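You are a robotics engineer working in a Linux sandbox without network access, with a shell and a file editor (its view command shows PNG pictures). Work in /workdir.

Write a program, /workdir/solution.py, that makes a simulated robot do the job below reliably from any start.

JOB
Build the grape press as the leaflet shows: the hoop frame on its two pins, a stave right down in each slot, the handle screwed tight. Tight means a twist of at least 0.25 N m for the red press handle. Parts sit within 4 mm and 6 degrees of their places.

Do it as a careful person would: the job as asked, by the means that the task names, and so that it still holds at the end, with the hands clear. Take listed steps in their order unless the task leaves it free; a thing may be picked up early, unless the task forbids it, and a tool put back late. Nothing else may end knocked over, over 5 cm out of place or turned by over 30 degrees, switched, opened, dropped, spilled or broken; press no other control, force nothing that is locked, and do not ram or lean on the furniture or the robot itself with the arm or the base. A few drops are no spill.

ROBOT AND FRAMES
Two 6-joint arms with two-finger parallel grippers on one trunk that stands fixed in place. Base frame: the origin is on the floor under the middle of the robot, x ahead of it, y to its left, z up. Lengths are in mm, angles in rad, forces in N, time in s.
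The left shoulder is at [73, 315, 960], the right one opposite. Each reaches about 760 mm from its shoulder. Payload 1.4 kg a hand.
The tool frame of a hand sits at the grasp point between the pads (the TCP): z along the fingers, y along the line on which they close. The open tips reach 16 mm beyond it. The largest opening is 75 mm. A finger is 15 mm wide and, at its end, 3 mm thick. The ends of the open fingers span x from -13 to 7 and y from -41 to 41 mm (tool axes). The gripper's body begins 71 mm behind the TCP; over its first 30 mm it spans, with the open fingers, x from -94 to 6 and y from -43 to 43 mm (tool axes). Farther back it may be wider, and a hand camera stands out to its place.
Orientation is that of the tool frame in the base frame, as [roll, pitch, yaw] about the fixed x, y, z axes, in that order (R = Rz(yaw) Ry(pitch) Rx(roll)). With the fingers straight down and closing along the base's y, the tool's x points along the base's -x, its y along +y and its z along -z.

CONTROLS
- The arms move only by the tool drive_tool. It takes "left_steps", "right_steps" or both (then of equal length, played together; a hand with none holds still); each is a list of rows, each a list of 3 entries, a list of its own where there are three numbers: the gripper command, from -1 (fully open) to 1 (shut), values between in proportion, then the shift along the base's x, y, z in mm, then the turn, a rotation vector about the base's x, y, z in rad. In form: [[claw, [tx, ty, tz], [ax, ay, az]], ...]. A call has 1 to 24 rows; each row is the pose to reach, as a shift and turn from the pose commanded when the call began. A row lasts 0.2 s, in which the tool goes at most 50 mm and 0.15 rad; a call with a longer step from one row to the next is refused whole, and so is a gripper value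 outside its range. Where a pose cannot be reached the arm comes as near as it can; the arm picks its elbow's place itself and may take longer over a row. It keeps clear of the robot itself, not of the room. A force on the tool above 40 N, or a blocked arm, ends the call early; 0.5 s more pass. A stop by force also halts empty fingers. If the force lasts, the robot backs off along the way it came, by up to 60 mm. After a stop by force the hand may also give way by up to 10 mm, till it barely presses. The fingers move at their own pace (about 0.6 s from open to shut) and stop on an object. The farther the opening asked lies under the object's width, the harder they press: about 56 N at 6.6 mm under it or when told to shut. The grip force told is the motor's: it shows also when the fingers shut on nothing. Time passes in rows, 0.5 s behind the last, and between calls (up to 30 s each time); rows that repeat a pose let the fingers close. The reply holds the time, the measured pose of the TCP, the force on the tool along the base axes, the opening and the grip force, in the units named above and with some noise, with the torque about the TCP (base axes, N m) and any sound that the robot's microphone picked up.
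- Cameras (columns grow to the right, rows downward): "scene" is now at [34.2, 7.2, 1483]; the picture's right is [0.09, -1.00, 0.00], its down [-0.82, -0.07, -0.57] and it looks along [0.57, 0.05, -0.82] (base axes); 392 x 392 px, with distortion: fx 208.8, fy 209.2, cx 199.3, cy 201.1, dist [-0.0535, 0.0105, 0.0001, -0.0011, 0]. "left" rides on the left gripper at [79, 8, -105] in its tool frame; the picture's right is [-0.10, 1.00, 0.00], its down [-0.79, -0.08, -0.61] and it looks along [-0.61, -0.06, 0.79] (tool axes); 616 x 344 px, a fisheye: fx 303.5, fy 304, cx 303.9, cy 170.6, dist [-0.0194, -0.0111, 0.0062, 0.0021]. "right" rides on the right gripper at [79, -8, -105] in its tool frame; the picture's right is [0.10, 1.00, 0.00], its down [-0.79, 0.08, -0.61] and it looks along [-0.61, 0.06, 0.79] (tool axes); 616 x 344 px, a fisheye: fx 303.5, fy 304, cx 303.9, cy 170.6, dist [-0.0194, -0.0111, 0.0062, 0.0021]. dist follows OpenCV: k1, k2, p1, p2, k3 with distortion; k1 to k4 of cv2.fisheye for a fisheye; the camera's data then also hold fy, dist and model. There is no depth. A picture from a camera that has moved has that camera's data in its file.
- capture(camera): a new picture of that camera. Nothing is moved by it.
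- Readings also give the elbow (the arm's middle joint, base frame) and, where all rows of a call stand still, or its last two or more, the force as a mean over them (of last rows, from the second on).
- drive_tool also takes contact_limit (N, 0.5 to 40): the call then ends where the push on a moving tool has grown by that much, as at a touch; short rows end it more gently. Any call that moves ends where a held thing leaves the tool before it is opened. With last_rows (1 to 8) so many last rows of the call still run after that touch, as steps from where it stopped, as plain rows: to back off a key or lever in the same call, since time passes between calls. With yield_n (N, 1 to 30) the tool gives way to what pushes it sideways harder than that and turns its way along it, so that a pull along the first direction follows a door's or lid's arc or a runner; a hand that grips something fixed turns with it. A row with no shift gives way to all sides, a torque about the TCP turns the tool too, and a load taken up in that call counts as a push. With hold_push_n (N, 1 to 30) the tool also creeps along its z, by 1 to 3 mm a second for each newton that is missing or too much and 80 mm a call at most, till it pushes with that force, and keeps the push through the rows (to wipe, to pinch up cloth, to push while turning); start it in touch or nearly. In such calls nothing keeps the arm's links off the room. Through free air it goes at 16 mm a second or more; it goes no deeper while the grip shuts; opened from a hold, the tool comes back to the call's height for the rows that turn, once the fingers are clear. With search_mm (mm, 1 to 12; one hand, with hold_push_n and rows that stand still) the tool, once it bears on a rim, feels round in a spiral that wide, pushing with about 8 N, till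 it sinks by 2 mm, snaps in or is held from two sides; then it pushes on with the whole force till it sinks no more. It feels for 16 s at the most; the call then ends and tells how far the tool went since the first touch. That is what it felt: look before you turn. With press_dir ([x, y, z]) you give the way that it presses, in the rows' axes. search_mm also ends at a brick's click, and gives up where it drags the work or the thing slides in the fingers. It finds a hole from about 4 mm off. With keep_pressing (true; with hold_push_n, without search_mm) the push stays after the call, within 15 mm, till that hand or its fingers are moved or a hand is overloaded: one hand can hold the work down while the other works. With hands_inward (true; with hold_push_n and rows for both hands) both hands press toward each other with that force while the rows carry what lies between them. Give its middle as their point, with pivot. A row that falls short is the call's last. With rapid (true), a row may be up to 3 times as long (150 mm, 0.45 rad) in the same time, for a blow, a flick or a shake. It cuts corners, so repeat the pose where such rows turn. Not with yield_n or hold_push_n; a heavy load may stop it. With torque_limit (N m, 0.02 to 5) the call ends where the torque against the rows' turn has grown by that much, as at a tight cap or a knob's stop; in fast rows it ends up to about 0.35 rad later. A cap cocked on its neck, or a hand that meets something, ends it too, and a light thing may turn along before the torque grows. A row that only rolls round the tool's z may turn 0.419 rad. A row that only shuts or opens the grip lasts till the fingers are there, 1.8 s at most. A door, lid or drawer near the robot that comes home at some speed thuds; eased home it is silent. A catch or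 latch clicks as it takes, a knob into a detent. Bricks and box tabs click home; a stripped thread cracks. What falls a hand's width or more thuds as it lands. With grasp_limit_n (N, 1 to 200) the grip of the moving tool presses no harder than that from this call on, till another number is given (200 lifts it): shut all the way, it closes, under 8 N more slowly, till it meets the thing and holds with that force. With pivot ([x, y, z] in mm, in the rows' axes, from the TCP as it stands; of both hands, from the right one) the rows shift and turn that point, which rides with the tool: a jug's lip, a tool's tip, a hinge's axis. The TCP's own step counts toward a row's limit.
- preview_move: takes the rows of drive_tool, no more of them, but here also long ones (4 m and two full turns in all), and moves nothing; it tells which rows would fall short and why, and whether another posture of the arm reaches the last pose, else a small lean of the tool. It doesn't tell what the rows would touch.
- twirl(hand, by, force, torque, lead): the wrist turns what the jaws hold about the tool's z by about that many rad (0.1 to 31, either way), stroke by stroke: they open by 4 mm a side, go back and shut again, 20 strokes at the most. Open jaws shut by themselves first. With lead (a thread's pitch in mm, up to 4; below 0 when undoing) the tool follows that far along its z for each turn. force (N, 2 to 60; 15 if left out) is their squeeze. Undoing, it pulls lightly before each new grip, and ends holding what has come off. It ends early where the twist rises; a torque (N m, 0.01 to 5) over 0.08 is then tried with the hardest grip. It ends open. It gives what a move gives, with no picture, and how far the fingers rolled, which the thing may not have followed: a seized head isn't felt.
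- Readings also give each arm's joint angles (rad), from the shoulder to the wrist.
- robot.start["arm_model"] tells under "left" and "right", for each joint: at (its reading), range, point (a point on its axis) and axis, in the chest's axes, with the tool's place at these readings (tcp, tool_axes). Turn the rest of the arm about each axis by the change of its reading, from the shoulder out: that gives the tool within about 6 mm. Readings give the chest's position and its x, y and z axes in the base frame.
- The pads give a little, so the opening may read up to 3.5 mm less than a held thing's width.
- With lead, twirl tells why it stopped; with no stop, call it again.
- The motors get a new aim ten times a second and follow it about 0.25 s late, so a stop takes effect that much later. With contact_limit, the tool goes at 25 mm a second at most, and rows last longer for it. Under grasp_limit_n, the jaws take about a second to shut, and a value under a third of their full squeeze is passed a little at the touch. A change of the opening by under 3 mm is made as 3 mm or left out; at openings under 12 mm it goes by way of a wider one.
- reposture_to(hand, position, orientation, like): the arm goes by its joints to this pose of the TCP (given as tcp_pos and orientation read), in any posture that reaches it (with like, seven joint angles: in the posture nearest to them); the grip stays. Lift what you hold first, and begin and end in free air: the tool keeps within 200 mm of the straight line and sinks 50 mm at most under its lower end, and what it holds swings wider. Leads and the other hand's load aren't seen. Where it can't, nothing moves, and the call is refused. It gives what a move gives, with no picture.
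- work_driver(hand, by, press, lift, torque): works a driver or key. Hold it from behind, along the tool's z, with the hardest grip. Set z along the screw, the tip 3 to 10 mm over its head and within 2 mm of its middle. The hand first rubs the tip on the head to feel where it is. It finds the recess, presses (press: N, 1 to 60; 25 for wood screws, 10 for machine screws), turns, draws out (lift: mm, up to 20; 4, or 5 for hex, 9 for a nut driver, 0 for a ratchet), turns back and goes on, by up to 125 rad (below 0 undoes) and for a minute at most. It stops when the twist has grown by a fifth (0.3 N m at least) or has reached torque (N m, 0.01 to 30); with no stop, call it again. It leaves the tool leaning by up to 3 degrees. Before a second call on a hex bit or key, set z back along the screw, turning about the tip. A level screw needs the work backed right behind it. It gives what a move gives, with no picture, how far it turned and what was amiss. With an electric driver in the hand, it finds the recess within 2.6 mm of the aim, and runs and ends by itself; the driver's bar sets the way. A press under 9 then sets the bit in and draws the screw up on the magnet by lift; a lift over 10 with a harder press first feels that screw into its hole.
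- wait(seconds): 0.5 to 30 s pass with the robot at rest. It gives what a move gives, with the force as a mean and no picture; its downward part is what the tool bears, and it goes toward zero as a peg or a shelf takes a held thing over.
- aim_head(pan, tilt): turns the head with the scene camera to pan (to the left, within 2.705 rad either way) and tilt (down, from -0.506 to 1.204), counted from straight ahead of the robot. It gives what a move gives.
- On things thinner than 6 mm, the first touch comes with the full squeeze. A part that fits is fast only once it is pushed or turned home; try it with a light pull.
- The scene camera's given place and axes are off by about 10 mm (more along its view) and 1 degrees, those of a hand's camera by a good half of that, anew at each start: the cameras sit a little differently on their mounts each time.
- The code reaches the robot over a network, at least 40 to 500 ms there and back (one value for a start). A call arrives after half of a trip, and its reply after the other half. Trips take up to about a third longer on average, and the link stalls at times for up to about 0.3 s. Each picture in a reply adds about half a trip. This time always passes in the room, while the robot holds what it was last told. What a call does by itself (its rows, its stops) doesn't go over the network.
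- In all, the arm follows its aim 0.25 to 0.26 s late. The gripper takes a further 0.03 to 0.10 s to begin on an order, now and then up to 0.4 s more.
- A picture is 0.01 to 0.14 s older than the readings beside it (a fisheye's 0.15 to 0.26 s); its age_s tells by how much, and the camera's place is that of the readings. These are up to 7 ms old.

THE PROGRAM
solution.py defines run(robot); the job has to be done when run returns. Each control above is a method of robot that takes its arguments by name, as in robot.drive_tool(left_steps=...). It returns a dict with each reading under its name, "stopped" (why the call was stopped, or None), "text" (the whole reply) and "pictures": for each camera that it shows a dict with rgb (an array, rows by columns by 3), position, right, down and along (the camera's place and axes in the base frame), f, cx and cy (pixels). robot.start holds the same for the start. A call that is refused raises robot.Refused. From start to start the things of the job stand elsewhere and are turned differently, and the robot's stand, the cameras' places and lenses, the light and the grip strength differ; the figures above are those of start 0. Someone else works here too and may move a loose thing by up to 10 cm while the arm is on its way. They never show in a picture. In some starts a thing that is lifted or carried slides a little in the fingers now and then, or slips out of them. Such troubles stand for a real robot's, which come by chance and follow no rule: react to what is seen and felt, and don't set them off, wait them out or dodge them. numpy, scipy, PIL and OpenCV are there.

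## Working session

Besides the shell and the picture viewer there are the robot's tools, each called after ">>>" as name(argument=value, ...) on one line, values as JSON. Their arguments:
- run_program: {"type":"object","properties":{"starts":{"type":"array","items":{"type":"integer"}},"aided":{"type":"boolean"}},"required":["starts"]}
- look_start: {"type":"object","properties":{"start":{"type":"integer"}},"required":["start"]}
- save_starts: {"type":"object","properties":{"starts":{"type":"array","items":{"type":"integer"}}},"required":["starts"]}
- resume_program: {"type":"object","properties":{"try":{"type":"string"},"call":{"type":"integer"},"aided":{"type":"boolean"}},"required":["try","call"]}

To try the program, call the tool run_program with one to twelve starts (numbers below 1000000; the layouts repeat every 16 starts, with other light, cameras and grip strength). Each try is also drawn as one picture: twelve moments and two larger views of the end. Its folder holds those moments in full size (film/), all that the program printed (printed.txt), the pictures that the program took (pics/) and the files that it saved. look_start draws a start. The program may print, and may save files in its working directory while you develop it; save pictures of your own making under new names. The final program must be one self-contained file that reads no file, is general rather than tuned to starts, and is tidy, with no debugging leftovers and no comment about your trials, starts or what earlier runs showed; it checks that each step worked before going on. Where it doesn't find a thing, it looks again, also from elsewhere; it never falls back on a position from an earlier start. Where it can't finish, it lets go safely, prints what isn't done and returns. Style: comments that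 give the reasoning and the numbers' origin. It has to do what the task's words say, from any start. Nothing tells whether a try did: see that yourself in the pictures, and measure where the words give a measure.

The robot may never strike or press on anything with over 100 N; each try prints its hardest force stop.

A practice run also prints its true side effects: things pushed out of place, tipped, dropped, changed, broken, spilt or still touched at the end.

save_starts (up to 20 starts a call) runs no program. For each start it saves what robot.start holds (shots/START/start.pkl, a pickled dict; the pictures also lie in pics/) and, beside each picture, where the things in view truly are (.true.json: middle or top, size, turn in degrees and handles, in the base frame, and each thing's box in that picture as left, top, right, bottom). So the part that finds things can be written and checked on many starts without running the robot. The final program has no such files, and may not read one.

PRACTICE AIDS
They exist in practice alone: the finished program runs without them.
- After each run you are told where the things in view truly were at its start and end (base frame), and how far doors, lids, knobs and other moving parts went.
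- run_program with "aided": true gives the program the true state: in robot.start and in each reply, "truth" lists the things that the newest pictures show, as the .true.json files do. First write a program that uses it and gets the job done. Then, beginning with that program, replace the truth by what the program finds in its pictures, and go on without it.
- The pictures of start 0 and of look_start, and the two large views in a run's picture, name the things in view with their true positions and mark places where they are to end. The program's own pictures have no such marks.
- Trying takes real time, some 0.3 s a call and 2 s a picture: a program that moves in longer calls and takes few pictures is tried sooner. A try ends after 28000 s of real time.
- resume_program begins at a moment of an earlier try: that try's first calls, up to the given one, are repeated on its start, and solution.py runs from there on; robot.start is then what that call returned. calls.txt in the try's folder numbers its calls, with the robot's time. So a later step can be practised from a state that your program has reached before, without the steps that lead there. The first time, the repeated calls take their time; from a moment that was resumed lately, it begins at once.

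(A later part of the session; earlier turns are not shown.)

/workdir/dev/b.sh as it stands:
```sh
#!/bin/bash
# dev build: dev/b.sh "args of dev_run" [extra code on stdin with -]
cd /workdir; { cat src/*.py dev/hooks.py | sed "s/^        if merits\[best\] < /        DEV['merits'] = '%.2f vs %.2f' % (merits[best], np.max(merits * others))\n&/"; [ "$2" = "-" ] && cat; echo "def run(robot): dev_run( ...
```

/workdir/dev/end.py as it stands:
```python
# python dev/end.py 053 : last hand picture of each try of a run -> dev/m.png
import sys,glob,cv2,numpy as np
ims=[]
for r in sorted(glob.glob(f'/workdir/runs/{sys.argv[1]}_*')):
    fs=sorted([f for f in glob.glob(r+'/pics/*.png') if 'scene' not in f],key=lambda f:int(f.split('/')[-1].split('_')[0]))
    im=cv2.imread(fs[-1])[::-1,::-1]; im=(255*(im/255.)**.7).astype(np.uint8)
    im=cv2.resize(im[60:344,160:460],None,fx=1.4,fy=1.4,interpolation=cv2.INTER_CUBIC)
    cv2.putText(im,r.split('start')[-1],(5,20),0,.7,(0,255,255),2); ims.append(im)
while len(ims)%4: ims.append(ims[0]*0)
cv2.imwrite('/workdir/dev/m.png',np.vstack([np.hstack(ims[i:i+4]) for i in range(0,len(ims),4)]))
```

```bash
cd /workdir && cat dev/hooks.py
```

```text
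# ================= development hooks (not part of the final program) =================
import pickle, time, os, sys, traceback, io
np.set_printoptions(precision=1, suppress=True, linewidth=200)
DEV = dict(fits=[], n=0, robot=None, calls=0, truth=None, clock=0.0, log=open('log.txt', 'w'))
def say(*a):
    print('%6.1f c%d' % (DEV['clock'], DEV['calls']), *a, file=DEV['log'], flush=True)
_print = print
def print(*a, **k):
    if 'file' not in k: say('PRINT', *a)
    _print(*a, **k)
class Spy:
    def __init__(s, robot): s.r = robot; s.start = robot.start; s.Refused = robot.Refused
    def __getattr__(s, name):
        f = getattr(s.r, name)
        def g(**k):
            r = f(**k); DEV['calls'] += 1; DEV['clock'] = r.get('clock', DEV['clock']); DEV['reply'] = r if 'left_force' in r else DEV.get('reply')
            if r.get('truth'): DEV['truth'] = r['truth']
            DEV['fresh'] = r.get('truth')
            if name == 'capture':
                pic = dict(r['pictures'][k['camera']]); DEV['pic'] = pic
            if 'out of reach' in r.get('text', ''): say('SHORT', [l for l in r['text'].split('\n') if 'out of reach' in l])
            if r.get('stopped') or 'sound' in r or 'heard' in r.get('text', ''): say('REPLY', name, str(r.get('stopped'))[:60], [(r[s + '_tcp_pos'], r[s + '_force']) for s in ('left', 'right') if s + '_steps' in k], {k: v for k, v in r.items() if 'sound' in k or 'heard' in k}, [l for l in r['text'].split('\n') if 'heard' in l or 'sound' in l])
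            return r
        return g
def dev_draw(view, bodies, screens, s=2):
    im = cv2.resize(view.rgb[:, :, ::-1], None, fx=s, fy=s, interpolation=cv2.INTER_CUBIC); im = (255 * (im / 255.) ** .75).astype(np.uint8)
    for b in bodies:
        P, _ = visible_edges(view, b, screens)
        for u in view.project(apply(b.T, P)): cv2.circle(im, (int(((u[0] + .5) * s - .5) * 16), int(((u[1] + .5) * s - .5) * 16)), 14, (0, 255, 0) if b.match > 0.45 else (255, 0, 255), -1, cv2.LINE_AA, 4)
    return np.ascontiguousarray(im[::-1, ::-1]) if view.fisheye else im
class Pick(pickle.Pickler):
    def persistent_id(s, o):
        if isinstance(o, Spy): return 'robot'
        if isinstance(o, Shape):
            return next(('shape ' + k for k, v in SHAPES.items() if v is o), 'hand')
        if isinstance(o, type) and globals().get(o.__name__) is o and o.__module__ == World.__module__: return 'class ' + o.__name__
        if isinstance(o, np.ndarray) and o.size > 100000: return 'none'
class Unpick(pickle.Unpickler):
    def persistent_load(s, k):
        if k == 'robot': return DEV['robot']
        if k == 'hand': return hand_shape(OPEN)
        if k == 'none': return None
        return SHAPES[k[6:]] if k.startswith('shape') else globals()[k[6:]]
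def dump(o, fn):
    with open(fn, 'wb') as f: Pick(f).dump(o)
def dev_true(b, s, a):
    tr = DEV.get('fresh') or []; B = [t for t in tr if 'base' in t['name']]; S = [t for t in tr if 'oak stave' in t['name'] and np.linalg.norm(np.array(t['centre']) - s.middle) < 30]
    if not (B and S): return []
    yaw = np.radians(B[0][[k for k in B[0] if 'turn' in k or 'yaw' in k][0]]); c = np.array(B[0]['centre']) + 11.0 * toward(yaw + np.pi / 2); c[2] = 740
    return ['TRUE mid', rot_z(-a - yaw) @ (np.array(S[0]['centre']) - c) - [68, 0, 176], 'tilt', S[0].get('tilt'), 'yaw %.0f' % wrap(S[0][[k for k in S[0] if 'turn' in k or 'yaw' in k][0]] - np.degrees(yaw + a) - 90, 180)]
_look, _measure, _settle, _slide, _choose, _open = World.look, World.measure, Arm.settle, Arm.slide, choose_grip, Arm.open_to
def look(self, arm, *singles, **k):
    DEV['n'] += 1; DEV['m'] = []
    view, seen = _look(self, arm, *singles, **k)
    os.makedirs('ov', exist_ok=True)
    cv2.imwrite('ov/%03d.jpg' % DEV['n'], dev_draw(view, self.bodies, self.screens()))
    say('look', DEV['n'], arm.side if arm else 'scene', ' '.join(DEV['m']))
    if singles and singles[0].kind == 'stave' and singles[0].parent in self.arms and self.all('base'):
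        b, s = self.one('base'), singles[0]; p = apply(inv(b.T), s.at); a = np.round(bearing(p) / (np.pi / 6)) * np.pi / 6
        if np.hypot(*p[:2]) < 100:
            say('  foot r/t/z', rot_z(-a) @ p - [68, 0, 118], 'mid', rot_z(-a) @ apply(inv(b.T), s.middle) - [68, 0, 176], 'yaw %.1f' % np.degrees(wrap(s.yaw - b.yaw - a - np.pi / 2, np.pi)), *dev_true(b, s, a))
    return view, seen
_try = World.try_fit
def try_fit(self, view, group):
    r = _try(self, view, group); DEV['fits'].append((r[0], sum(x.seen for x in group), [(x.seen, x.match) for x in group])); return r
World.try_fit = try_fit
def measure(self, view, group, *a, **k):
    DEV['fits'] = []; b = group[0]; T0 = inv(view.T) @ b.T; ok = _measure(self, view, group, *a, **k); s = step_between(view.T @ T0, b.T)
    f = DEV['fits']; wide = int(len(f) > 1 and f[1][0] > max(f[0][0], .4) + .06)
    DEV.setdefault('m', []).append('%s%s:%s%.2f/%d(%.1f,%.1f)' % ('' if ok else '!', b.kind[:4].replace('hand', b.kind[:5]), '%.2f>>' % f[0][0] if wide else '', f[wide][0], f[wide][1], np.linalg.norm(s[:3]), np.degrees(np.linalg.norm(s[3:]))))
    return ok
def settle(self, T, *a, **k):
    c = DEV['calls']; _settle(self, T, *a, **k); s = step_between(self.T, T)
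    say('  settle', self.side, DEV['calls'] - c, 'at', self.at, 'miss', s[:3], s[3:] * 1e3, 'lag', (self.aim - self.q) * 1e3)
def slide(self, by, *a, **k):
    r = _slide(self, by, *a, **k); say('  slide', np.array(by), 'short', r, 'F', DEV['reply'][self.side + '_force'], 'lag', (self.aim - self.q) * 1e3); return r
def open_to(self, w):
    _open(self, w); say('  grip', w, '->', self.width, 'at', self.at)
def choose_grip(world, arms, part, place, *a, **k):
    t = time.process_time(); g = _choose(world, arms, part, place, *a, **k)
    if g and not a and not k: say('grip', part.kind, g.arm.side, 'hold', np.array(g.hold), 'tilt %.0f' % np.degrees(np.arccos(-g.G[2, 2])), 'turns %.0f %.0f' % (np.degrees(g.turn), np.degrees(g.place_turn)), '%.1fs' % (time.process_time() - t))
    return g
World.look, World.measure, Arm.settle, Arm.slide, Arm.open_to = look, measure, settle, slide, open_to
_wg = Arm.wiggle
def wiggle(self, p):
    c = DEV['calls']; r = _wg(self, p)
    if DEV['calls'] > c: say('  WIGGLE', DEV['calls'] - c, r)
    return r
Arm.wiggle = wiggle
_misfit = misfit
def misfit(part, place):
    r = _misfit(part, place); say('MISFIT', part.kind, 'high %.1f tilt %.1f turn %.1f' % (r[0], np.degrees(r[1]), np.degrees(r[2])), 'xy', (part.local - place.local)[:2, 3]); return r
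_follow = Arm.follow
def follow(self, path, wrench=NO_WRENCH, hold=1):
    _follow(self, path, wrench, hold)
    if np.abs(np.asarray(wrench).reshape(-1, 6)[-1, :3]).max() > 3.1: say('  push', np.asarray(wrench).reshape(-1, 6)[-1, :3], 'at', self.at, 'short', self.shortfall(), 'F', DEV['reply'][self.side + '_force'])
Arm.follow = follow
_touch = choose_touch
def choose_touch(*a, **k):
    r = _touch(*a, **k); say('touch', r and (r[0].side, r[1][:3, 3], 'tilt %.0f' % np.degrees(np.arccos(-r[1][2, 2])), r[2])); return r
_locate = World.locate
def locate(self, view, body, middle, radius):
    p = body.at.copy(); r = _locate(self, view, body, middle, radius); say('  locate', body.kind, r, p[:2], '->', body.at[:2], 'yaw %.0f' % np.degrees(body.yaw)); return r
World.locate = locate
_orient = World.orient
def orient(self, view, body):
    y, t = body.yaw, time.process_time(); M = []; global ramp
    r = _orient(self, view, body); say('  orient', body.kind, r, '%.0f -> %.0f' % (np.degrees(y), np.degrees(body.yaw)), DEV.get('merits'), '%.1fs' % (time.process_time() - t)); return r
World.orient = orient
_drive = Arm.drive
def drive(self, steps, **o):
    _drive(self, steps, **o)
    if o: say('  HP', len(steps), self.at, 'tilt %.0f' % np.degrees(np.arccos(-self.T[2, 2])), 'w', self.width, DEV['reply'][self.side + '_force'])
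Arm.drive = drive
_ca = Job.crank_angle
def crank_angle(self, arm):
    a = _ca(self, arm); s = apply(arm.T, CRANK) - self.base.at
    if DEV.get('ca') != DEV['calls']: DEV['ca'] = DEV['calls']; say('  crank %.0f lag %.0f r %.0f z %.1f' % (np.degrees(a), np.degrees(wrap(a - bearing(apply(arm.pose_at(arm.aim), CRANK) - self.base.at))), np.hypot(*s[:2]), s[2] - HANDLE_ARM_Z), DEV['reply'][arm.side + '_force'])
    return a
Job.crank_angle = crank_angle
_pw = Hands.post_watcher
def post_watcher(self, arm):
    w = _pw(self, arm); d = w and arm.load.at - apply(w.T, CAMERA)
    say('  watcher', w and 'far %.0f across %.2f elev %.0f' % (np.linalg.norm(d), abs(toward(bearing(d)) @ arm.T[:3, 1]), np.degrees(np.arcsin(-unit(d)[2])))); return w
Hands.post_watcher = post_watcher
def dev_start(robot, resume=None):
    DEV['robot'] = Spy(robot)
    if resume is None: return Job(DEV['robot']), 0
    with open(resume, 'rb') as f: job, k, DEV['calls'], DEV['n'] = Unpick(f).load()
    if job.world.filter.P is None:
        F = job.world.filter; P = Unpick(open(resume[:-6] + '12.pkl', 'rb')).load()[0].world.filter.P; n = max(s.stop for s in F.slots.values())
        F.P = block_diag(P, *[doubt(.3, .3, .3, 1.)] * ((n - len(P)) // 6))
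        for m in list(F.slots):
            if isinstance(m, Body) and m not in job.world.bodies: F.drop(m)
    job.world.note(robot.start)
    for a in job.arms: a.in_step = False
    for b in job.world.bodies + job.world.ghosts: b.name = getattr(b, 'name', b.kind)
    if not hasattr(job.world, 'wanted'): job.world.wanted, job.world.dropped = LOOSE, set()
    if not hasattr(job.world, 'unturned'): job.world.unturned = set(); job.__dict__.pop('base', None)
    if not hasattr(job.world, 'sure'): job.world.sure, job.world.ghosts, job.grip = set(job.world.bodies), [], None; k += (k > 7) + (k > 19)
    return job, k
def dev_run(robot, resume=None, last=99, skip=(), then=None):
    job, first = dev_start(robot, resume)
    try:
        for k, (name, step, arguments) in enumerate(job.steps()):
            if first <= k <= last and k not in skip:
                dump((job, k, DEV['calls'], DEV['n']), 'ck%02d.pkl' % k); say('=====', k, name)
                if not job.attempt(name, step, arguments): job.withdraw(); raise RuntimeError('gave up ' + name)
        if last >= first: dump((job, min(last, k) + 1, DEV['calls'], DEV['n']), 'ck%02d.pkl' % (min(last, k) + 1)); say('===== end')
        if then: then(job)
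        elif last > 30: job.withdraw(); print('The press is built.')
    except Exception:
        say(traceback.format_exc()); _print(traceback.format_exc()[-200:]); dump((job, k, DEV['calls'], DEV['n']), 'fail.pkl'); say('===== FAIL')
        for c in ('left', 'right', 'scene'): robot.capture(camera=c)
_lk = World.likeliest
def likeliest(self, view, body, *a):
    r = _lk(self, view, body, *a)
    if body.name in self.dropped or body.name == 'stave': say('   as', body.kind, '%.2f' % r[0])
    return r
World.likeliest = likeliest
_mm = World.measure_mount
def measure_mount(self, view, hand):
    T0 = inv(view.T) @ hand.T; _mm(self, view, hand); DEV['m'].append('hand:%.2f(%.1f)' % (hand.match, np.linalg.norm(step_between(view.T @ T0, hand.T)[:3])))
World.measure_mount = measure_mount
```

```bash
cd /workdir && dev/b.sh "" && df -h /workdir | tail -1 && du -sh runs
```

```text
/dev/vda        252G  7.5G   74G  10% /
6.0G	runs
```

>>> run_program(starts=[192,193,194,195,196,197,198,199,200,201,202,203])

```text
start 192: the program ran to its end; ended at 1818 s after 749 calls; force stops 0; side effects: none; picture: runs/061_start192/film.png
truly, at the start (base frame, mm): grape press base middle [635.0, 61.0, 830.0], turned -88.0 degrees; steel strainer middle [707.0, -171.0, 751.0], turned -100.0 degrees; round pressing board middle [751.0, -352.0, 755.0], turned 110.0 degrees; pressing block middle [510.0, -376.0, 749.0], turned 18.0 degrees; pressing block middle [412.0, 48.0, 749.0], turned -118.0 degrees; pressing block middle [496.0, -135.0, 749.0], turned 86.0 degrees; brass thrust collar middle [557.0, -173.0, 751.0], turned 102.0 degrees; slotted hoop frame middle [629.0, 327.0, 782.0], turned -104.0 degrees; oak stave middle [435.0, 449.0, 802.0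], turned -93.0 degrees; oak stave middle [432.0, 407.0, 802.0], turned -93.0 degrees; oak stave middle [430.0, 365.0, 802.0], turned -93.0 degrees; oak stave middle [428.0, 323.0, 802.0], turned -93.0 degrees; oak stave middle [425.0, 281.0, 802.0], turned -93.0 degrees; oak stave middle [423.0, 239.0, 802.0], turned -93.0 degrees; oak stave middle [487.0, 446.0, 802.0], turned -93.0 degrees; oak stave middle [484.0, 404.0, 802.0], turned -93.0 degrees
truly, at the end (base frame, mm): grape press base middle [492.0, 52.0, 830.0], turned -86.0 degrees; steel strainer middle [502.0, 52.0, 785.0], turned -68.0 degrees; round pressing board middle [501.0, 52.0, 811.0], turned 159.0 degrees; pressing block middle [501.0, 52.0, 853.0], turned 4.0 degrees; pressing block middle [503.0, 52.0, 871.0], turned -87.0 degrees; pressing block middle [502.0, 54.0, 835.0], turned 94.0 degrees; brass thrust collar middle [501.0, 53.0, 891.0], turned 140.0 degrees; slotted hoop frame middle [503.0, 53.0, 816.0], turned -86.0 degrees; oak stave middle [508.0, -14.0, 832.0], turned -176.0 degrees; oak stave middle [564.0, 23.0, 832.0], turned -116.0 degrees; oak stave middle [560.0, 91.0, 832.0], turned 124.0 degrees; oak stave middle [499.0, 121.0, 832.0], turned -176.0 degrees; oak stave middle [442.0, 84.0, 832.0], turned -117.0 degrees; oak stave middle [447.0, 16.0, 832.0], turned -56.0 degrees; oak stave middle [541.0, -3.0, 832.0], turned -146.0 degrees; oak stave middle [571.0, 58.0, 832.0], turned -86.0 degrees
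The press is built.

start 193: the program ran to its end; ended at 1962 s after 933 calls; force stops 0; side effects: none; picture: runs/061_start193/film.png
truly, at the start (base frame, mm): grape press base middle [658.0, 88.0, 830.0], turned -86.0 degrees; steel strainer middle [754.0, -110.0, 751.0], turned -83.0 degrees; round pressing board middle [732.0, -276.0, 755.0], turned -52.0 degrees; pressing block middle [621.0, -101.0, 749.0], turned -72.0 degrees; pressing block middle [521.0, -101.0, 749.0], turned -100.0 degrees; pressing block middle [456.0, -93.0, 749.0], turned 81.0 degrees; brass thrust collar middle [569.0, -322.0, 751.0], turned -170.0 degrees; slotted hoop frame middle [694.0, 389.0, 782.0], turned -69.0 degrees; oak stave middle [468.0, 490.0, 802.0], turned -86.0 degrees; oak stave middle [471.0, 448.0, 802.0], turned -86.0 degrees; oak stave middle [474.0, 406.0, 802.0], turned -86.0 degrees; oak stave middle [477.0, 364.0, 802.0], turned -86.0 degrees; oak stave middle [480.0, 322.0, 802.0], turned -86.0 degrees; oak stave middle [483.0, 280.0, 802.0], turned -86.0 degrees; oak stave middle [519.0, 493.0, 802.0], turned -86.0 degrees; oak stave middle [523.0, 452.0, 802.0], turned -86.0 degrees
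truly, at the end (base frame, mm): grape press base middle [526.0, 112.0, 830.0], turned -86.0 degrees; steel strainer middle [537.0, 114.0, 785.0], turned -74.0 degrees; round pressing board middle [536.0, 113.0, 811.0], turned -16.0 degrees; pressing block middle [538.0, 113.0, 871.0], turned -86.0 degrees; pressing block middle [536.0, 114.0, 853.0], turned -174.0 degrees; pressing block middle [538.0, 114.0, 835.0], turned 95.0 degrees; brass thrust collar middle [538.0, 113.0, 891.0], turned -135.0 degrees; slotted hoop frame middle [536.0, 113.0, 816.0], turned -86.0 degrees; oak stave middle [542.0, 46.0, 832.0], turned -176.0 degrees; oak stave middle [598.0, 84.0, 832.0], turned -116.0 degrees; oak stave middle [593.0, 152.0, 832.0], turned -56.0 degrees; oak stave middle [566.0, 175.0, 832.0], turned 154.0 degrees; oak stave middle [476.0, 143.0, 832.0], turned -116.0 degrees; oak stave middle [480.0, 75.0, 832.0], turned -56.0 degrees; oak stave middle [575.0, 57.0, 832.0], turned -145.0 degrees; oak stave middle [604.0, 119.0, 832.0], turned -85.0 degrees
stave 2: stopped in row 5 (left hand): the held thing left the tool; the commanded pose is now the measured one
stave 2: stopped in row 5 (left hand): the held thing left the tool; the commanded pose is now the measured one
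The press is built.

start 194: the program ran to its end; ended at 1384 s after 707 calls; force stops 0; side effects: none; picture: runs/061_start194/film.png
truly, at the start (base frame, mm): grape press base middle [494.0, 52.0, 830.0], turned -96.0 degrees; steel strainer middle [563.0, -190.0, 751.0], turned -117.0 degrees; round pressing board middle [544.0, -385.0, 755.0], turned 178.0 degrees; pressing block middle [306.0, 70.0, 749.0], turned -83.0 degrees; pressing block middle [443.0, -150.0, 749.0], turned -101.0 degrees; pressing block middle [308.0, -155.0, 749.0], turned -89.0 degrees; brass thrust collar middle [406.0, -384.0, 751.0], turned -57.0 degrees; slotted hoop frame middle [544.0, 310.0, 782.0], turned -98.0 degrees; oak stave middle [340.0, 461.0, 802.0], turned -92.0 degrees; oak stave middle [338.0, 419.0, 802.0], turned -92.0 degrees; oak stave middle [337.0, 377.0, 802.0], turned -92.0 degrees; oak stave middle [335.0, 335.0, 802.0], turned -92.0 degrees; oak stave middle [334.0, 293.0, 802.0], turned -92.0 degrees; oak stave middle [332.0, 251.0, 802.0], turned -92.0 degrees; oak stave middle [392.0, 459.0, 802.0], turned -92.0 degrees; oak stave middle [390.0, 417.0, 802.0], turned -92.0 degrees
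truly, at the end (base frame, mm): grape press base middle [428.0, 41.0, 830.0], turned -95.0 degrees; steel strainer middle [438.0, 39.0, 785.0], turned -96.0 degrees; round pressing board middle [438.0, 39.0, 811.0], turned -131.0 degrees; pressing block middle [440.0, 40.0, 871.0], turned -94.0 degrees; pressing block middle [439.0, 40.0, 835.0], turned -96.0 degrees; pressing block middle [440.0, 40.0, 853.0], turned -4.0 degrees; brass thrust collar middle [440.0, 39.0, 891.0], turned -5.0 degrees; slotted hoop frame middle [439.0, 41.0, 816.0], turned 85.0 degrees; oak stave middle [433.0, -27.0, 832.0], turned 175.0 degrees; oak stave middle [494.0, 1.0, 832.0], turned -125.0 degrees; oak stave middle [500.0, 69.0, 832.0], turned -64.0 degrees; oak stave middle [445.0, 108.0, 832.0], turned 175.0 degrees; oak stave middle [384.0, 80.0, 832.0], turned -125.0 degrees; oak stave middle [377.0, 12.0, 832.0], turned -66.0 degrees; oak stave middle [468.0, -21.0, 832.0], turned -155.0 degrees; oak stave middle [507.0, 34.0, 832.0], turned -95.0 degrees
block 2: stopped in row 6 (left hand): the held thing left the tool; the commanded pose is now the measured one
collar: stopped in row 7 (right hand): the held thing left the tool; the commanded pose is now the measured one
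The press is built.

start 195: the program ran to its end; ended at 1756 s after 829 calls; force stops 0; side effects: none; picture: runs/061_start195/film.png
truly, at the start (base frame, mm): grape press base middle [573.0, 50.0, 830.0], turned -92.0 degrees; steel strainer middle [632.0, -168.0, 751.0], turned -90.0 degrees; round pressing board middle [674.0, -317.0, 755.0], turned -89.0 degrees; pressing block middle [736.0, -188.0, 749.0], turned -96.0 degrees; pressing block middle [544.0, -409.0, 749.0], turned -111.0 degrees; pressing block middle [455.0, -247.0, 749.0], turned -3.0 degrees; brass thrust collar middle [522.0, -111.0, 751.0], turned -147.0 degrees; slotted hoop frame middle [664.0, 348.0, 782.0], turned -75.0 degrees; oak stave middle [413.0, 473.0, 802.0], turned -85.0 degrees; oak stave middle [417.0, 431.0, 802.0], turned -85.0 degrees; oak stave middle [420.0, 390.0, 802.0], turned -85.0 degrees; oak stave middle [424.0, 348.0, 802.0], turned -85.0 degrees; oak stave middle [427.0, 306.0, 802.0], turned -85.0 degrees; oak stave middle [431.0, 264.0, 802.0], turned -85.0 degrees; oak stave middle [465.0, 478.0, 802.0], turned -85.0 degrees; oak stave middle [469.0, 436.0, 802.0], turned -85.0 degrees
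truly, at the end (base frame, mm): grape press base middle [489.0, 44.0, 830.0], turned -91.0 degrees; round pressing board middle [501.0, 44.0, 811.0], turned -37.0 degrees; pressing block middle [501.0, 42.0, 871.0], turned -88.0 degrees; pressing block middle [499.0, 42.0, 853.0], turned 179.0 degrees; pressing block middle [499.0, 44.0, 835.0], turned 88.0 degrees; brass thrust collar middle [501.0, 43.0, 891.0], turned -123.0 degrees; slotted hoop frame middle [500.0, 44.0, 816.0], turned 89.0 degrees; oak stave middle [498.0, -24.0, 832.0], turned 179.0 degrees; oak stave middle [558.0, 8.0, 832.0], turned -121.0 degrees; oak stave middle [559.0, 77.0, 832.0], turned -61.0 degrees; oak stave middle [501.0, 112.0, 832.0], turned 179.0 degrees; oak stave middle [442.0, 79.0, 832.0], turned -121.0 degrees; oak stave middle [440.0, 11.0, 832.0], turned -61.0 degrees; oak stave middle [532.0, -15.0, 832.0], turned -151.0 degrees; oak stave middle [568.0, 43.0, 832.0], turned -91.0 degrees; oak stave middle [535.0, 102.0, 832.0], turned 149.0 degrees
block 2: stopped in row 6 (right hand): the held thing left the tool; the commanded pose is now the measured one
frame: the frame is not in the fingers as it was
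The press is built.

start 196: the program ran to its end; ended at 1300 s after 613 calls; force stops 0; side effects: none; picture: runs/061_start196/film.png
truly, at the start (base frame, mm): grape press base middle [486.0, 107.0, 830.0], turned -86.0 degrees; steel strainer middle [620.0, -127.0, 751.0], turned -91.0 degrees; round pressing board middle [624.0, -309.0, 755.0], turned -78.0 degrees; pressing block middle [452.0, -318.0, 749.0], turned -40.0 degrees; pressing block middle [426.0, -90.0, 749.0], turned -104.0 degrees; pressing block middle [343.0, -77.0, 749.0], turned -91.0 degrees; brass thrust collar middle [427.0, -196.0, 751.0], turned 65.0 degrees; slotted hoop frame middle [503.0, 393.0, 782.0], turned -92.0 degrees; oak stave middle [321.0, 510.0, 802.0], turned -90.0 degrees; oak stave middle [321.0, 468.0, 802.0], turned -90.0 degrees; oak stave middle [321.0, 426.0, 802.0], turned -90.0 degrees; oak stave middle [321.0, 384.0, 802.0], turned -90.0 degrees; oak stave middle [321.0, 342.0, 802.0], turned -90.0 degrees; oak stave middle [321.0, 300.0, 802.0], turned -90.0 degrees; oak stave middle [373.0, 510.0, 802.0], turned -90.0 degrees; oak stave middle [373.0, 468.0, 802.0], turned -90.0 degrees
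truly, at the end (base frame, mm): grape press base middle [407.0, 87.0, 830.0], turned -84.0 degrees; steel strainer middle [416.0, 88.0, 785.0], turned -53.0 degrees; round pressing board middle [417.0, 88.0, 811.0], turned -31.0 degrees; pressing block middle [419.0, 90.0, 871.0], turned 97.0 degrees; pressing block middle [417.0, 89.0, 835.0], turned -83.0 degrees; pressing block middle [417.0, 89.0, 853.0], turned 6.0 degrees; brass thrust collar middle [419.0, 88.0, 891.0], turned 98.0 degrees; slotted hoop frame middle [417.0, 89.0, 816.0], turned -84.0 degrees; oak stave middle [424.0, 21.0, 832.0], turned -175.0 degrees; oak stave middle [479.0, 61.0, 832.0], turned -114.0 degrees; oak stave middle [472.0, 129.0, 832.0], turned 125.0 degrees; oak stave middle [410.0, 156.0, 832.0], turned -174.0 degrees; oak stave middle [355.0, 117.0, 832.0], turned -114.0 degrees; oak stave middle [362.0, 49.0, 832.0], turned -54.0 degrees; oak stave middle [457.0, 34.0, 832.0], turned -144.0 degrees; oak stave middle [485.0, 96.0, 832.0], turned -84.0 degrees
The press is built.

start 197: the program ran to its end; ended at 1697 s after 809 calls; force stops 0; side effects: none; picture: runs/061_start197/film.png
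truly, at the start (base frame, mm): grape press base middle [570.0, 1.0, 830.0], turned -180.0 degrees; steel strainer middle [619.0, -247.0, 751.0], turned 168.0 degrees; round pressing board middle [706.0, -440.0, 755.0], turned 52.0 degrees; pressing block middle [517.0, -194.0, 749.0], turned -92.0 degrees; pressing block middle [452.0, -208.0, 749.0], turned -85.0 degrees; pressing block middle [367.0, -199.0, 749.0], turned -76.0 degrees; brass thrust collar middle [408.0, -81.0, 751.0], turned 113.0 degrees; slotted hoop frame middle [604.0, 275.0, 782.0], turned -79.0 degrees; oak stave middle [417.0, 380.0, 802.0], turned -91.0 degrees; oak stave middle [417.0, 338.0, 802.0], turned -91.0 degrees; oak stave middle [417.0, 296.0, 802.0], turned -91.0 degrees; oak stave middle [416.0, 254.0, 802.0], turned -91.0 degrees; oak stave middle [416.0, 212.0, 802.0], turned -91.0 degrees; oak stave middle [415.0, 170.0, 802.0], turned -91.0 degrees; oak stave middle [469.0, 380.0, 802.0], turned -91.0 degrees; oak stave middle [469.0, 338.0, 802.0], turned -91.0 degrees
truly, at the end (base frame, mm): grape press base middle [441.0, -4.0, 830.0], turned 178.0 degrees; steel strainer middle [439.0, -16.0, 785.0], turned -168.0 degrees; round pressing board middle [440.0, -14.0, 811.0], turned 97.0 degrees; pressing block middle [442.0, -15.0, 871.0], turned 178.0 degrees; pressing block middle [439.0, -14.0, 835.0], turned -179.0 degrees; pressing block middle [441.0, -14.0, 853.0], turned -91.0 degrees; brass thrust collar middle [440.0, -15.0, 891.0], turned 109.0 degrees; slotted hoop frame middle [440.0, -14.0, 816.0], turned -2.0 degrees; oak stave middle [372.0, -12.0, 832.0], turned -92.0 degrees; oak stave middle [404.0, -71.0, 832.0], turned 149.0 degrees;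 oak stave middle [472.0, -74.0, 832.0], turned -152.0 degrees; oak stave middle [508.0, -16.0, 832.0], turned -92.0 degrees; oak stave middle [476.0, 44.0, 832.0], turned -32.0 degrees; oak stave middle [408.0, 46.0, 832.0], turned -152.0 degrees; oak stave middle [380.0, -46.0, 832.0], turned 118.0 degrees; oak stave middle [438.0, -82.0, 832.0], turned 178.0 degrees
base: stopped in row 14 (right hand): the held thing left the tool; the commanded pose is now the measured one
stave 12: the stave is not in the fingers as it was
The press is built.

start 198: the program ran to its end; ended at 1568 s after 679 calls; force stops 0; side effects: none; picture: runs/061_start198/film.png
truly, at the start (base frame, mm): grape press base middle [479.0, 3.0, 830.0], turned -87.0 degrees; steel strainer middle [622.0, -216.0, 751.0], turned -93.0 degrees; round pressing board middle [600.0, -350.0, 755.0], turned -90.0 degrees; pressing block middle [745.0, -374.0, 749.0], turned 125.0 degrees; pressing block middle [382.0, -182.0, 749.0], turned -94.0 degrees; pressing block middle [448.0, -310.0, 749.0], turned -82.0 degrees; brass thrust collar middle [515.0, -209.0, 751.0], turned 67.0 degrees; slotted hoop frame middle [566.0, 287.0, 782.0], turned -96.0 degrees; oak stave middle [371.0, 402.0, 802.0], turned -90.0 degrees; oak stave middle [371.0, 360.0, 802.0], turned -90.0 degrees; oak stave middle [371.0, 318.0, 802.0], turned -90.0 degrees; oak stave middle [371.0, 276.0, 802.0], turned -90.0 degrees; oak stave middle [371.0, 234.0, 802.0], turned -90.0 degrees; oak stave middle [371.0, 192.0, 802.0], turned -90.0 degrees; oak stave middle [423.0, 402.0, 802.0], turned -90.0 degrees; oak stave middle [423.0, 360.0, 802.0], turned -90.0 degrees
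truly, at the end (base frame, mm): grape press base middle [436.0, 10.0, 830.0], turned -92.0 degrees; steel strainer middle [446.0, 9.0, 785.0], turned -61.0 degrees; round pressing board middle [446.0, 9.0, 811.0], turned -37.0 degrees; pressing block middle [448.0, 9.0, 871.0], turned -93.0 degrees; pressing block middle [446.0, 9.0, 835.0], turned -89.0 degrees; pressing block middle [446.0, 11.0, 853.0], turned -2.0 degrees; brass thrust collar middle [446.0, 10.0, 891.0], turned 103.0 degrees; slotted hoop frame middle [447.0, 11.0, 816.0], turned -92.0 degrees; oak stave middle [445.0, -57.0, 832.0], turned 178.0 degrees; oak stave middle [505.0, -25.0, 832.0], turned -122.0 degrees; oak stave middle [507.0, 43.0, 832.0], turned -62.0 degrees; oak stave middle [449.0, 79.0, 832.0], turned 178.0 degrees; oak stave middle [389.0, 46.0, 832.0], turned -121.0 degrees; oak stave middle [388.0, -21.0, 832.0], turned -62.0 degrees; oak stave middle [480.0, -49.0, 832.0], turned -152.0 degrees; oak stave middle [515.0, 9.0, 832.0], turned -92.0 degrees
The press is built.

start 199: the program ran to its end; ended at 1234 s after 656 calls; force stops 0; side effects: none; picture: runs/061_start199/film.png
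truly, at the start (base frame, mm): grape press base middle [408.0, 57.0, 830.0], turned -88.0 degrees; steel strainer middle [536.0, -158.0, 751.0], turned 174.0 degrees; round pressing board middle [484.0, -389.0, 755.0], turned 129.0 degrees; pressing block middle [418.0, -136.0, 749.0], turned -83.0 degrees; pressing block middle [342.0, -186.0, 749.0], turned -107.0 degrees; pressing block middle [258.0, -170.0, 749.0], turned 64.0 degrees; brass thrust collar middle [456.0, -264.0, 751.0], turned -69.0 degrees; slotted hoop frame middle [490.0, 339.0, 782.0], turned -97.0 degrees; oak stave middle [263.0, 443.0, 802.0], turned -81.0 degrees; oak stave middle [269.0, 402.0, 802.0], turned -81.0 degrees; oak stave middle [276.0, 360.0, 802.0], turned -81.0 degrees; oak stave middle [282.0, 319.0, 802.0], turned -81.0 degrees; oak stave middle [288.0, 277.0, 802.0], turned -81.0 degrees; oak stave middle [295.0, 236.0, 802.0], turned -81.0 degrees; oak stave middle [315.0, 451.0, 802.0], turned -81.0 degrees; oak stave middle [321.0, 410.0, 802.0], turned -81.0 degrees
truly, at the end (base frame, mm): grape press base middle [408.0, 57.0, 830.0], turned -89.0 degrees; steel strainer middle [418.0, 57.0, 785.0], turned -159.0 degrees; round pressing board middle [417.0, 58.0, 811.0], turned -175.0 degrees; pressing block middle [418.0, 58.0, 835.0], turned -89.0 degrees; pressing block middle [418.0, 58.0, 853.0], turned -179.0 degrees; pressing block middle [420.0, 58.0, 871.0], turned 93.0 degrees; brass thrust collar middle [419.0, 56.0, 891.0], turned -34.0 degrees; slotted hoop frame middle [419.0, 58.0, 816.0], turned -88.0 degrees; oak stave middle [421.0, -9.0, 832.0], turned -178.0 degrees; oak stave middle [479.0, 26.0, 832.0], turned -118.0 degrees; oak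 stave middle [477.0, 94.0, 832.0], turned 122.0 degrees; oak stave middle [417.0, 126.0, 832.0], turned -178.0 degrees; oak stave middle [359.0, 90.0, 832.0], turned -118.0 degrees; oak stave middle [361.0, 23.0, 832.0], turned -58.0 degrees; oak stave middle [455.0, 1.0, 832.0], turned -148.0 degrees; oak stave middle [487.0, 60.0, 832.0], turned -88.0 degrees
The press is built.

start 200: the program ran to its end; ended at 1749 s after 808 calls; force stops 0; side effects: none; picture: runs/061_start200/film.png
truly, at the start (base frame, mm): grape press base middle [584.0, 41.0, 830.0], turned -92.0 degrees; steel strainer middle [594.0, -207.0, 751.0], turned -77.0 degrees; round pressing board middle [620.0, -389.0, 755.0], turned -74.0 degrees; pressing block middle [441.0, -275.0, 749.0], turned -46.0 degrees; pressing block middle [453.0, -162.0, 749.0], turned -115.0 degrees; pressing block middle [384.0, -103.0, 749.0], turned -92.0 degrees; brass thrust collar middle [489.0, -405.0, 751.0], turned 98.0 degrees; slotted hoop frame middle [588.0, 312.0, 782.0], turned -87.0 degrees; oak stave middle [371.0, 436.0, 802.0], turned -86.0 degrees; oak stave middle [374.0, 394.0, 802.0], turned -86.0 degrees; oak stave middle [377.0, 352.0, 802.0], turned -86.0 degrees; oak stave middle [380.0, 310.0, 802.0], turned -86.0 degrees; oak stave middle [384.0, 268.0, 802.0], turned -86.0 degrees; oak stave middle [387.0, 226.0, 802.0], turned -86.0 degrees; oak stave middle [423.0, 440.0, 802.0], turned -86.0 degrees; oak stave middle [426.0, 398.0, 802.0], turned -86.0 degrees
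truly, at the end (base frame, mm): grape press base middle [444.0, 21.0, 830.0], turned -89.0 degrees; steel strainer middle [455.0, 21.0, 785.0], turned -45.0 degrees; round pressing board middle [455.0, 22.0, 811.0], turned -33.0 degrees; pressing block middle [456.0, 21.0, 853.0], turned 1.0 degrees; pressing block middle [454.0, 20.0, 835.0], turned -88.0 degrees; pressing block middle [456.0, 22.0, 871.0], turned -88.0 degrees; brass thrust collar middle [455.0, 22.0, 891.0], turned 154.0 degrees; slotted hoop frame middle [455.0, 22.0, 816.0], turned 91.0 degrees; oak stave middle [456.0, -47.0, 832.0], turned -179.0 degrees; oak stave middle [514.0, -11.0, 832.0], turned -119.0 degrees; oak stave middle [513.0, 57.0, 832.0], turned 121.0 degrees; oak stave middle [454.0, 89.0, 832.0], turned -179.0 degrees; oak stave middle [396.0, 55.0, 832.0], turned -119.0 degrees; oak stave middle [396.0, -13.0, 832.0], turned -59.0 degrees; oak stave middle [490.0, -37.0, 832.0], turned -149.0 degrees; oak stave middle [522.0, 22.0, 832.0], turned -89.0 degrees
The press is built.

start 201: the program ran to its end; ended at 1269 s after 651 calls; force stops 0; side effects: none; picture: runs/061_start201/film.png
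truly, at the start (base frame, mm): grape press base middle [409.0, -409.0, 830.0], turned -135.0 degrees; steel strainer middle [376.0, -654.0, 751.0], turned 42.0 degrees; round pressing board middle [282.0, -786.0, 755.0], turned 148.0 degrees; pressing block middle [252.0, -551.0, 749.0], turned 120.0 degrees; pressing block middle [122.0, -516.0, 749.0], turned 8.0 degrees; pressing block middle [253.0, -324.0, 749.0], turned -141.0 degrees; brass thrust collar middle [183.0, -636.0, 751.0], turned -36.0 degrees; slotted hoop frame middle [642.0, -267.0, 782.0], turned -152.0 degrees; oak stave middle [588.0, -17.0, 802.0], turned -132.0 degrees; oak stave middle [560.0, -49.0, 802.0], turned -132.0 degrees; oak stave middle [532.0, -80.0, 802.0], turned -132.0 degrees; oak stave middle [504.0, -111.0, 802.0], turned -132.0 degrees; oak stave middle [476.0, -142.0, 802.0], turned -132.0 degrees; oak stave middle [448.0, -174.0, 802.0], turned -132.0 degrees; oak stave middle [627.0, -52.0, 802.0], turned -132.0 degrees; oak stave middle [599.0, -83.0, 802.0], turned -132.0 degrees
truly, at the end (base frame, mm): grape press base middle [410.0, -409.0, 830.0], turned -135.0 degrees; steel strainer middle [417.0, -416.0, 785.0], turned 79.0 degrees; round pressing board middle [417.0, -416.0, 811.0], turned -156.0 degrees; pressing block middle [418.0, -418.0, 853.0], turned 135.0 degrees; pressing block middle [418.0, -417.0, 871.0], turned 44.0 degrees; pressing block middle [418.0, -418.0, 835.0], turned 46.0 degrees; brass thrust collar middle [418.0, -418.0, 891.0], turned 26.0 degrees; slotted hoop frame middle [418.0, -417.0, 816.0], turned -135.0 degrees; oak stave middle [466.0, -369.0, 832.0], turned 135.0 degrees; oak stave middle [370.0, -465.0, 832.0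], turned 135.0 degrees; oak stave middle [400.0, -483.0, 832.0], turned 165.0 degrees; oak stave middle [466.0, -465.0, 832.0], turned -135.0 degrees; oak stave middle [483.0, -400.0, 832.0], turned -75.0 degrees; oak stave middle [353.0, -399.0, 832.0], turned -105.0 degrees; oak stave middle [370.0, -369.0, 832.0], turned -135.0 degrees; oak stave middle [436.0, -351.0, 832.0], turned 165.0 degrees
The press is built.

start 202: the program ran to its end; ended at 1414 s after 706 calls; force stops 0; side effects: none; picture: runs/061_start202/film.png
truly, at the start (base frame, mm): grape press base middle [527.0, -7.0, 830.0], turned -96.0 degrees; steel strainer middle [620.0, -208.0, 751.0], turned -97.0 degrees; round pressing board middle [702.0, -409.0, 755.0], turned -30.0 degrees; pressing block middle [499.0, -209.0, 749.0], turned -93.0 degrees; pressing block middle [434.0, -223.0, 749.0], turned -90.0 degrees; pressing block middle [350.0, -171.0, 749.0], turned 88.0 degrees; brass thrust collar middle [543.0, -335.0, 751.0], turned -169.0 degrees; slotted hoop frame middle [606.0, 295.0, 782.0], turned -95.0 degrees; oak stave middle [408.0, 384.0, 802.0], turned -90.0 degrees; oak stave middle [408.0, 342.0, 802.0], turned -90.0 degrees; oak stave middle [407.0, 300.0, 802.0], turned -90.0 degrees; oak stave middle [407.0, 258.0, 802.0], turned -90.0 degrees; oak stave middle [407.0, 216.0, 802.0], turned -90.0 degrees; oak stave middle [407.0, 174.0, 802.0], turned -90.0 degrees; oak stave middle [460.0, 384.0, 802.0], turned -90.0 degrees; oak stave middle [460.0, 342.0, 802.0], turned -90.0 degrees
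truly, at the end (base frame, mm): grape press base middle [440.0, 4.0, 830.0], turned -96.0 degrees; steel strainer middle [449.0, 2.0, 785.0], turned -62.0 degrees; round pressing board middle [449.0, 2.0, 811.0], turned 20.0 degrees; pressing block middle [450.0, 4.0, 853.0], turned 174.0 degrees; pressing block middle [450.0, 2.0, 871.0], turned -97.0 degrees; pressing block middle [449.0, 2.0, 835.0], turned 84.0 degrees; brass thrust collar middle [449.0, 3.0, 891.0], turned -128.0 degrees; slotted hoop frame middle [451.0, 3.0, 816.0], turned -96.0 degrees; oak stave middle [443.0, -65.0, 832.0], turned 173.0 degrees; oak stave middle [506.0, -38.0, 832.0], turned -126.0 degrees; oak stave middle [512.0, 30.0, 832.0], turned -66.0 degrees; oak stave middle [491.0, 58.0, 832.0], turned -36.0 degrees; oak stave middle [396.0, 43.0, 832.0], turned -126.0 degrees; oak stave middle [388.0, -25.0, 832.0], turned -66.0 degrees; oak stave middle [478.0, -59.0, 832.0], turned -156.0 degrees; oak stave middle [518.0, -4.0, 832.0], turned -96.0 degrees
The press is built.

start 203: the program ran to its end; ended at 1538 s after 788 calls; force stops 0; side effects: none; picture: runs/061_start203/film.png
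truly, at the start (base frame, mm): grape press base middle [586.0, -104.0, 830.0], turned -98.0 degrees; steel strainer middle [670.0, -305.0, 751.0], turned -90.0 degrees; round pressing board middle [757.0, -455.0, 755.0], turned 54.0 degrees; pressing block middle [554.0, -309.0, 749.0], turned -83.0 degrees; pressing block middle [498.0, -295.0, 749.0], turned -90.0 degrees; pressing block middle [420.0, -299.0, 749.0], turned 100.0 degrees; brass thrust collar middle [622.0, -464.0, 751.0], turned -73.0 degrees; slotted hoop frame middle [655.0, 157.0, 782.0], turned -95.0 degrees; oak stave middle [461.0, 312.0, 802.0], turned -93.0 degrees; oak stave middle [458.0, 270.0, 802.0], turned -93.0 degrees; oak stave middle [456.0, 228.0, 802.0], turned -93.0 degrees; oak stave middle [454.0, 186.0, 802.0], turned -93.0 degrees; oak stave middle [452.0, 144.0, 802.0], turned -93.0 degrees; oak stave middle [450.0, 102.0, 802.0], turned -93.0 degrees; oak stave middle [512.0, 309.0, 802.0], turned -93.0 degrees; oak stave middle [510.0, 267.0, 802.0], turned -93.0 degrees
truly, at the end (base frame, mm): grape press base middle [491.0, -70.0, 830.0], turned -104.0 degrees; steel strainer middle [501.0, -73.0, 785.0], turned -57.0 degrees; round pressing board middle [500.0, -72.0, 811.0], turned 92.0 degrees; pressing block middle [501.0, -71.0, 871.0], turned 77.0 degrees; pressing block middle [502.0, -72.0, 835.0], turned -101.0 degrees; pressing block middle [502.0, -71.0, 853.0], turned 167.0 degrees; brass thrust collar middle [500.0, -71.0, 891.0], turned -25.0 degrees; slotted hoop frame middle [502.0, -72.0, 816.0], turned -104.0 degrees; oak stave middle [521.0, -137.0, 832.0], turned -164.0 degrees; oak stave middle [568.0, -88.0, 832.0], turned -104.0 degrees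; oak stave middle [549.0, -23.0, 832.0], turned -44.0 degrees; oak stave middle [485.0, -138.0, 832.0], turned 166.0 degrees; oak stave middle [567.0, -53.0, 832.0], turned -74.0 degrees; oak stave middle [437.0, -91.0, 832.0], turned -74.0 degrees; oak stave middle [551.0, -119.0, 832.0], turned -134.0 degrees; oak stave middle [453.0, -25.0, 832.0], turned -134.0 degrees
stave 7: the stave is not in the fingers as it was
The press is built.
```

```bash
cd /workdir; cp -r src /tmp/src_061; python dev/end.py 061
```

```text
(no output)
```

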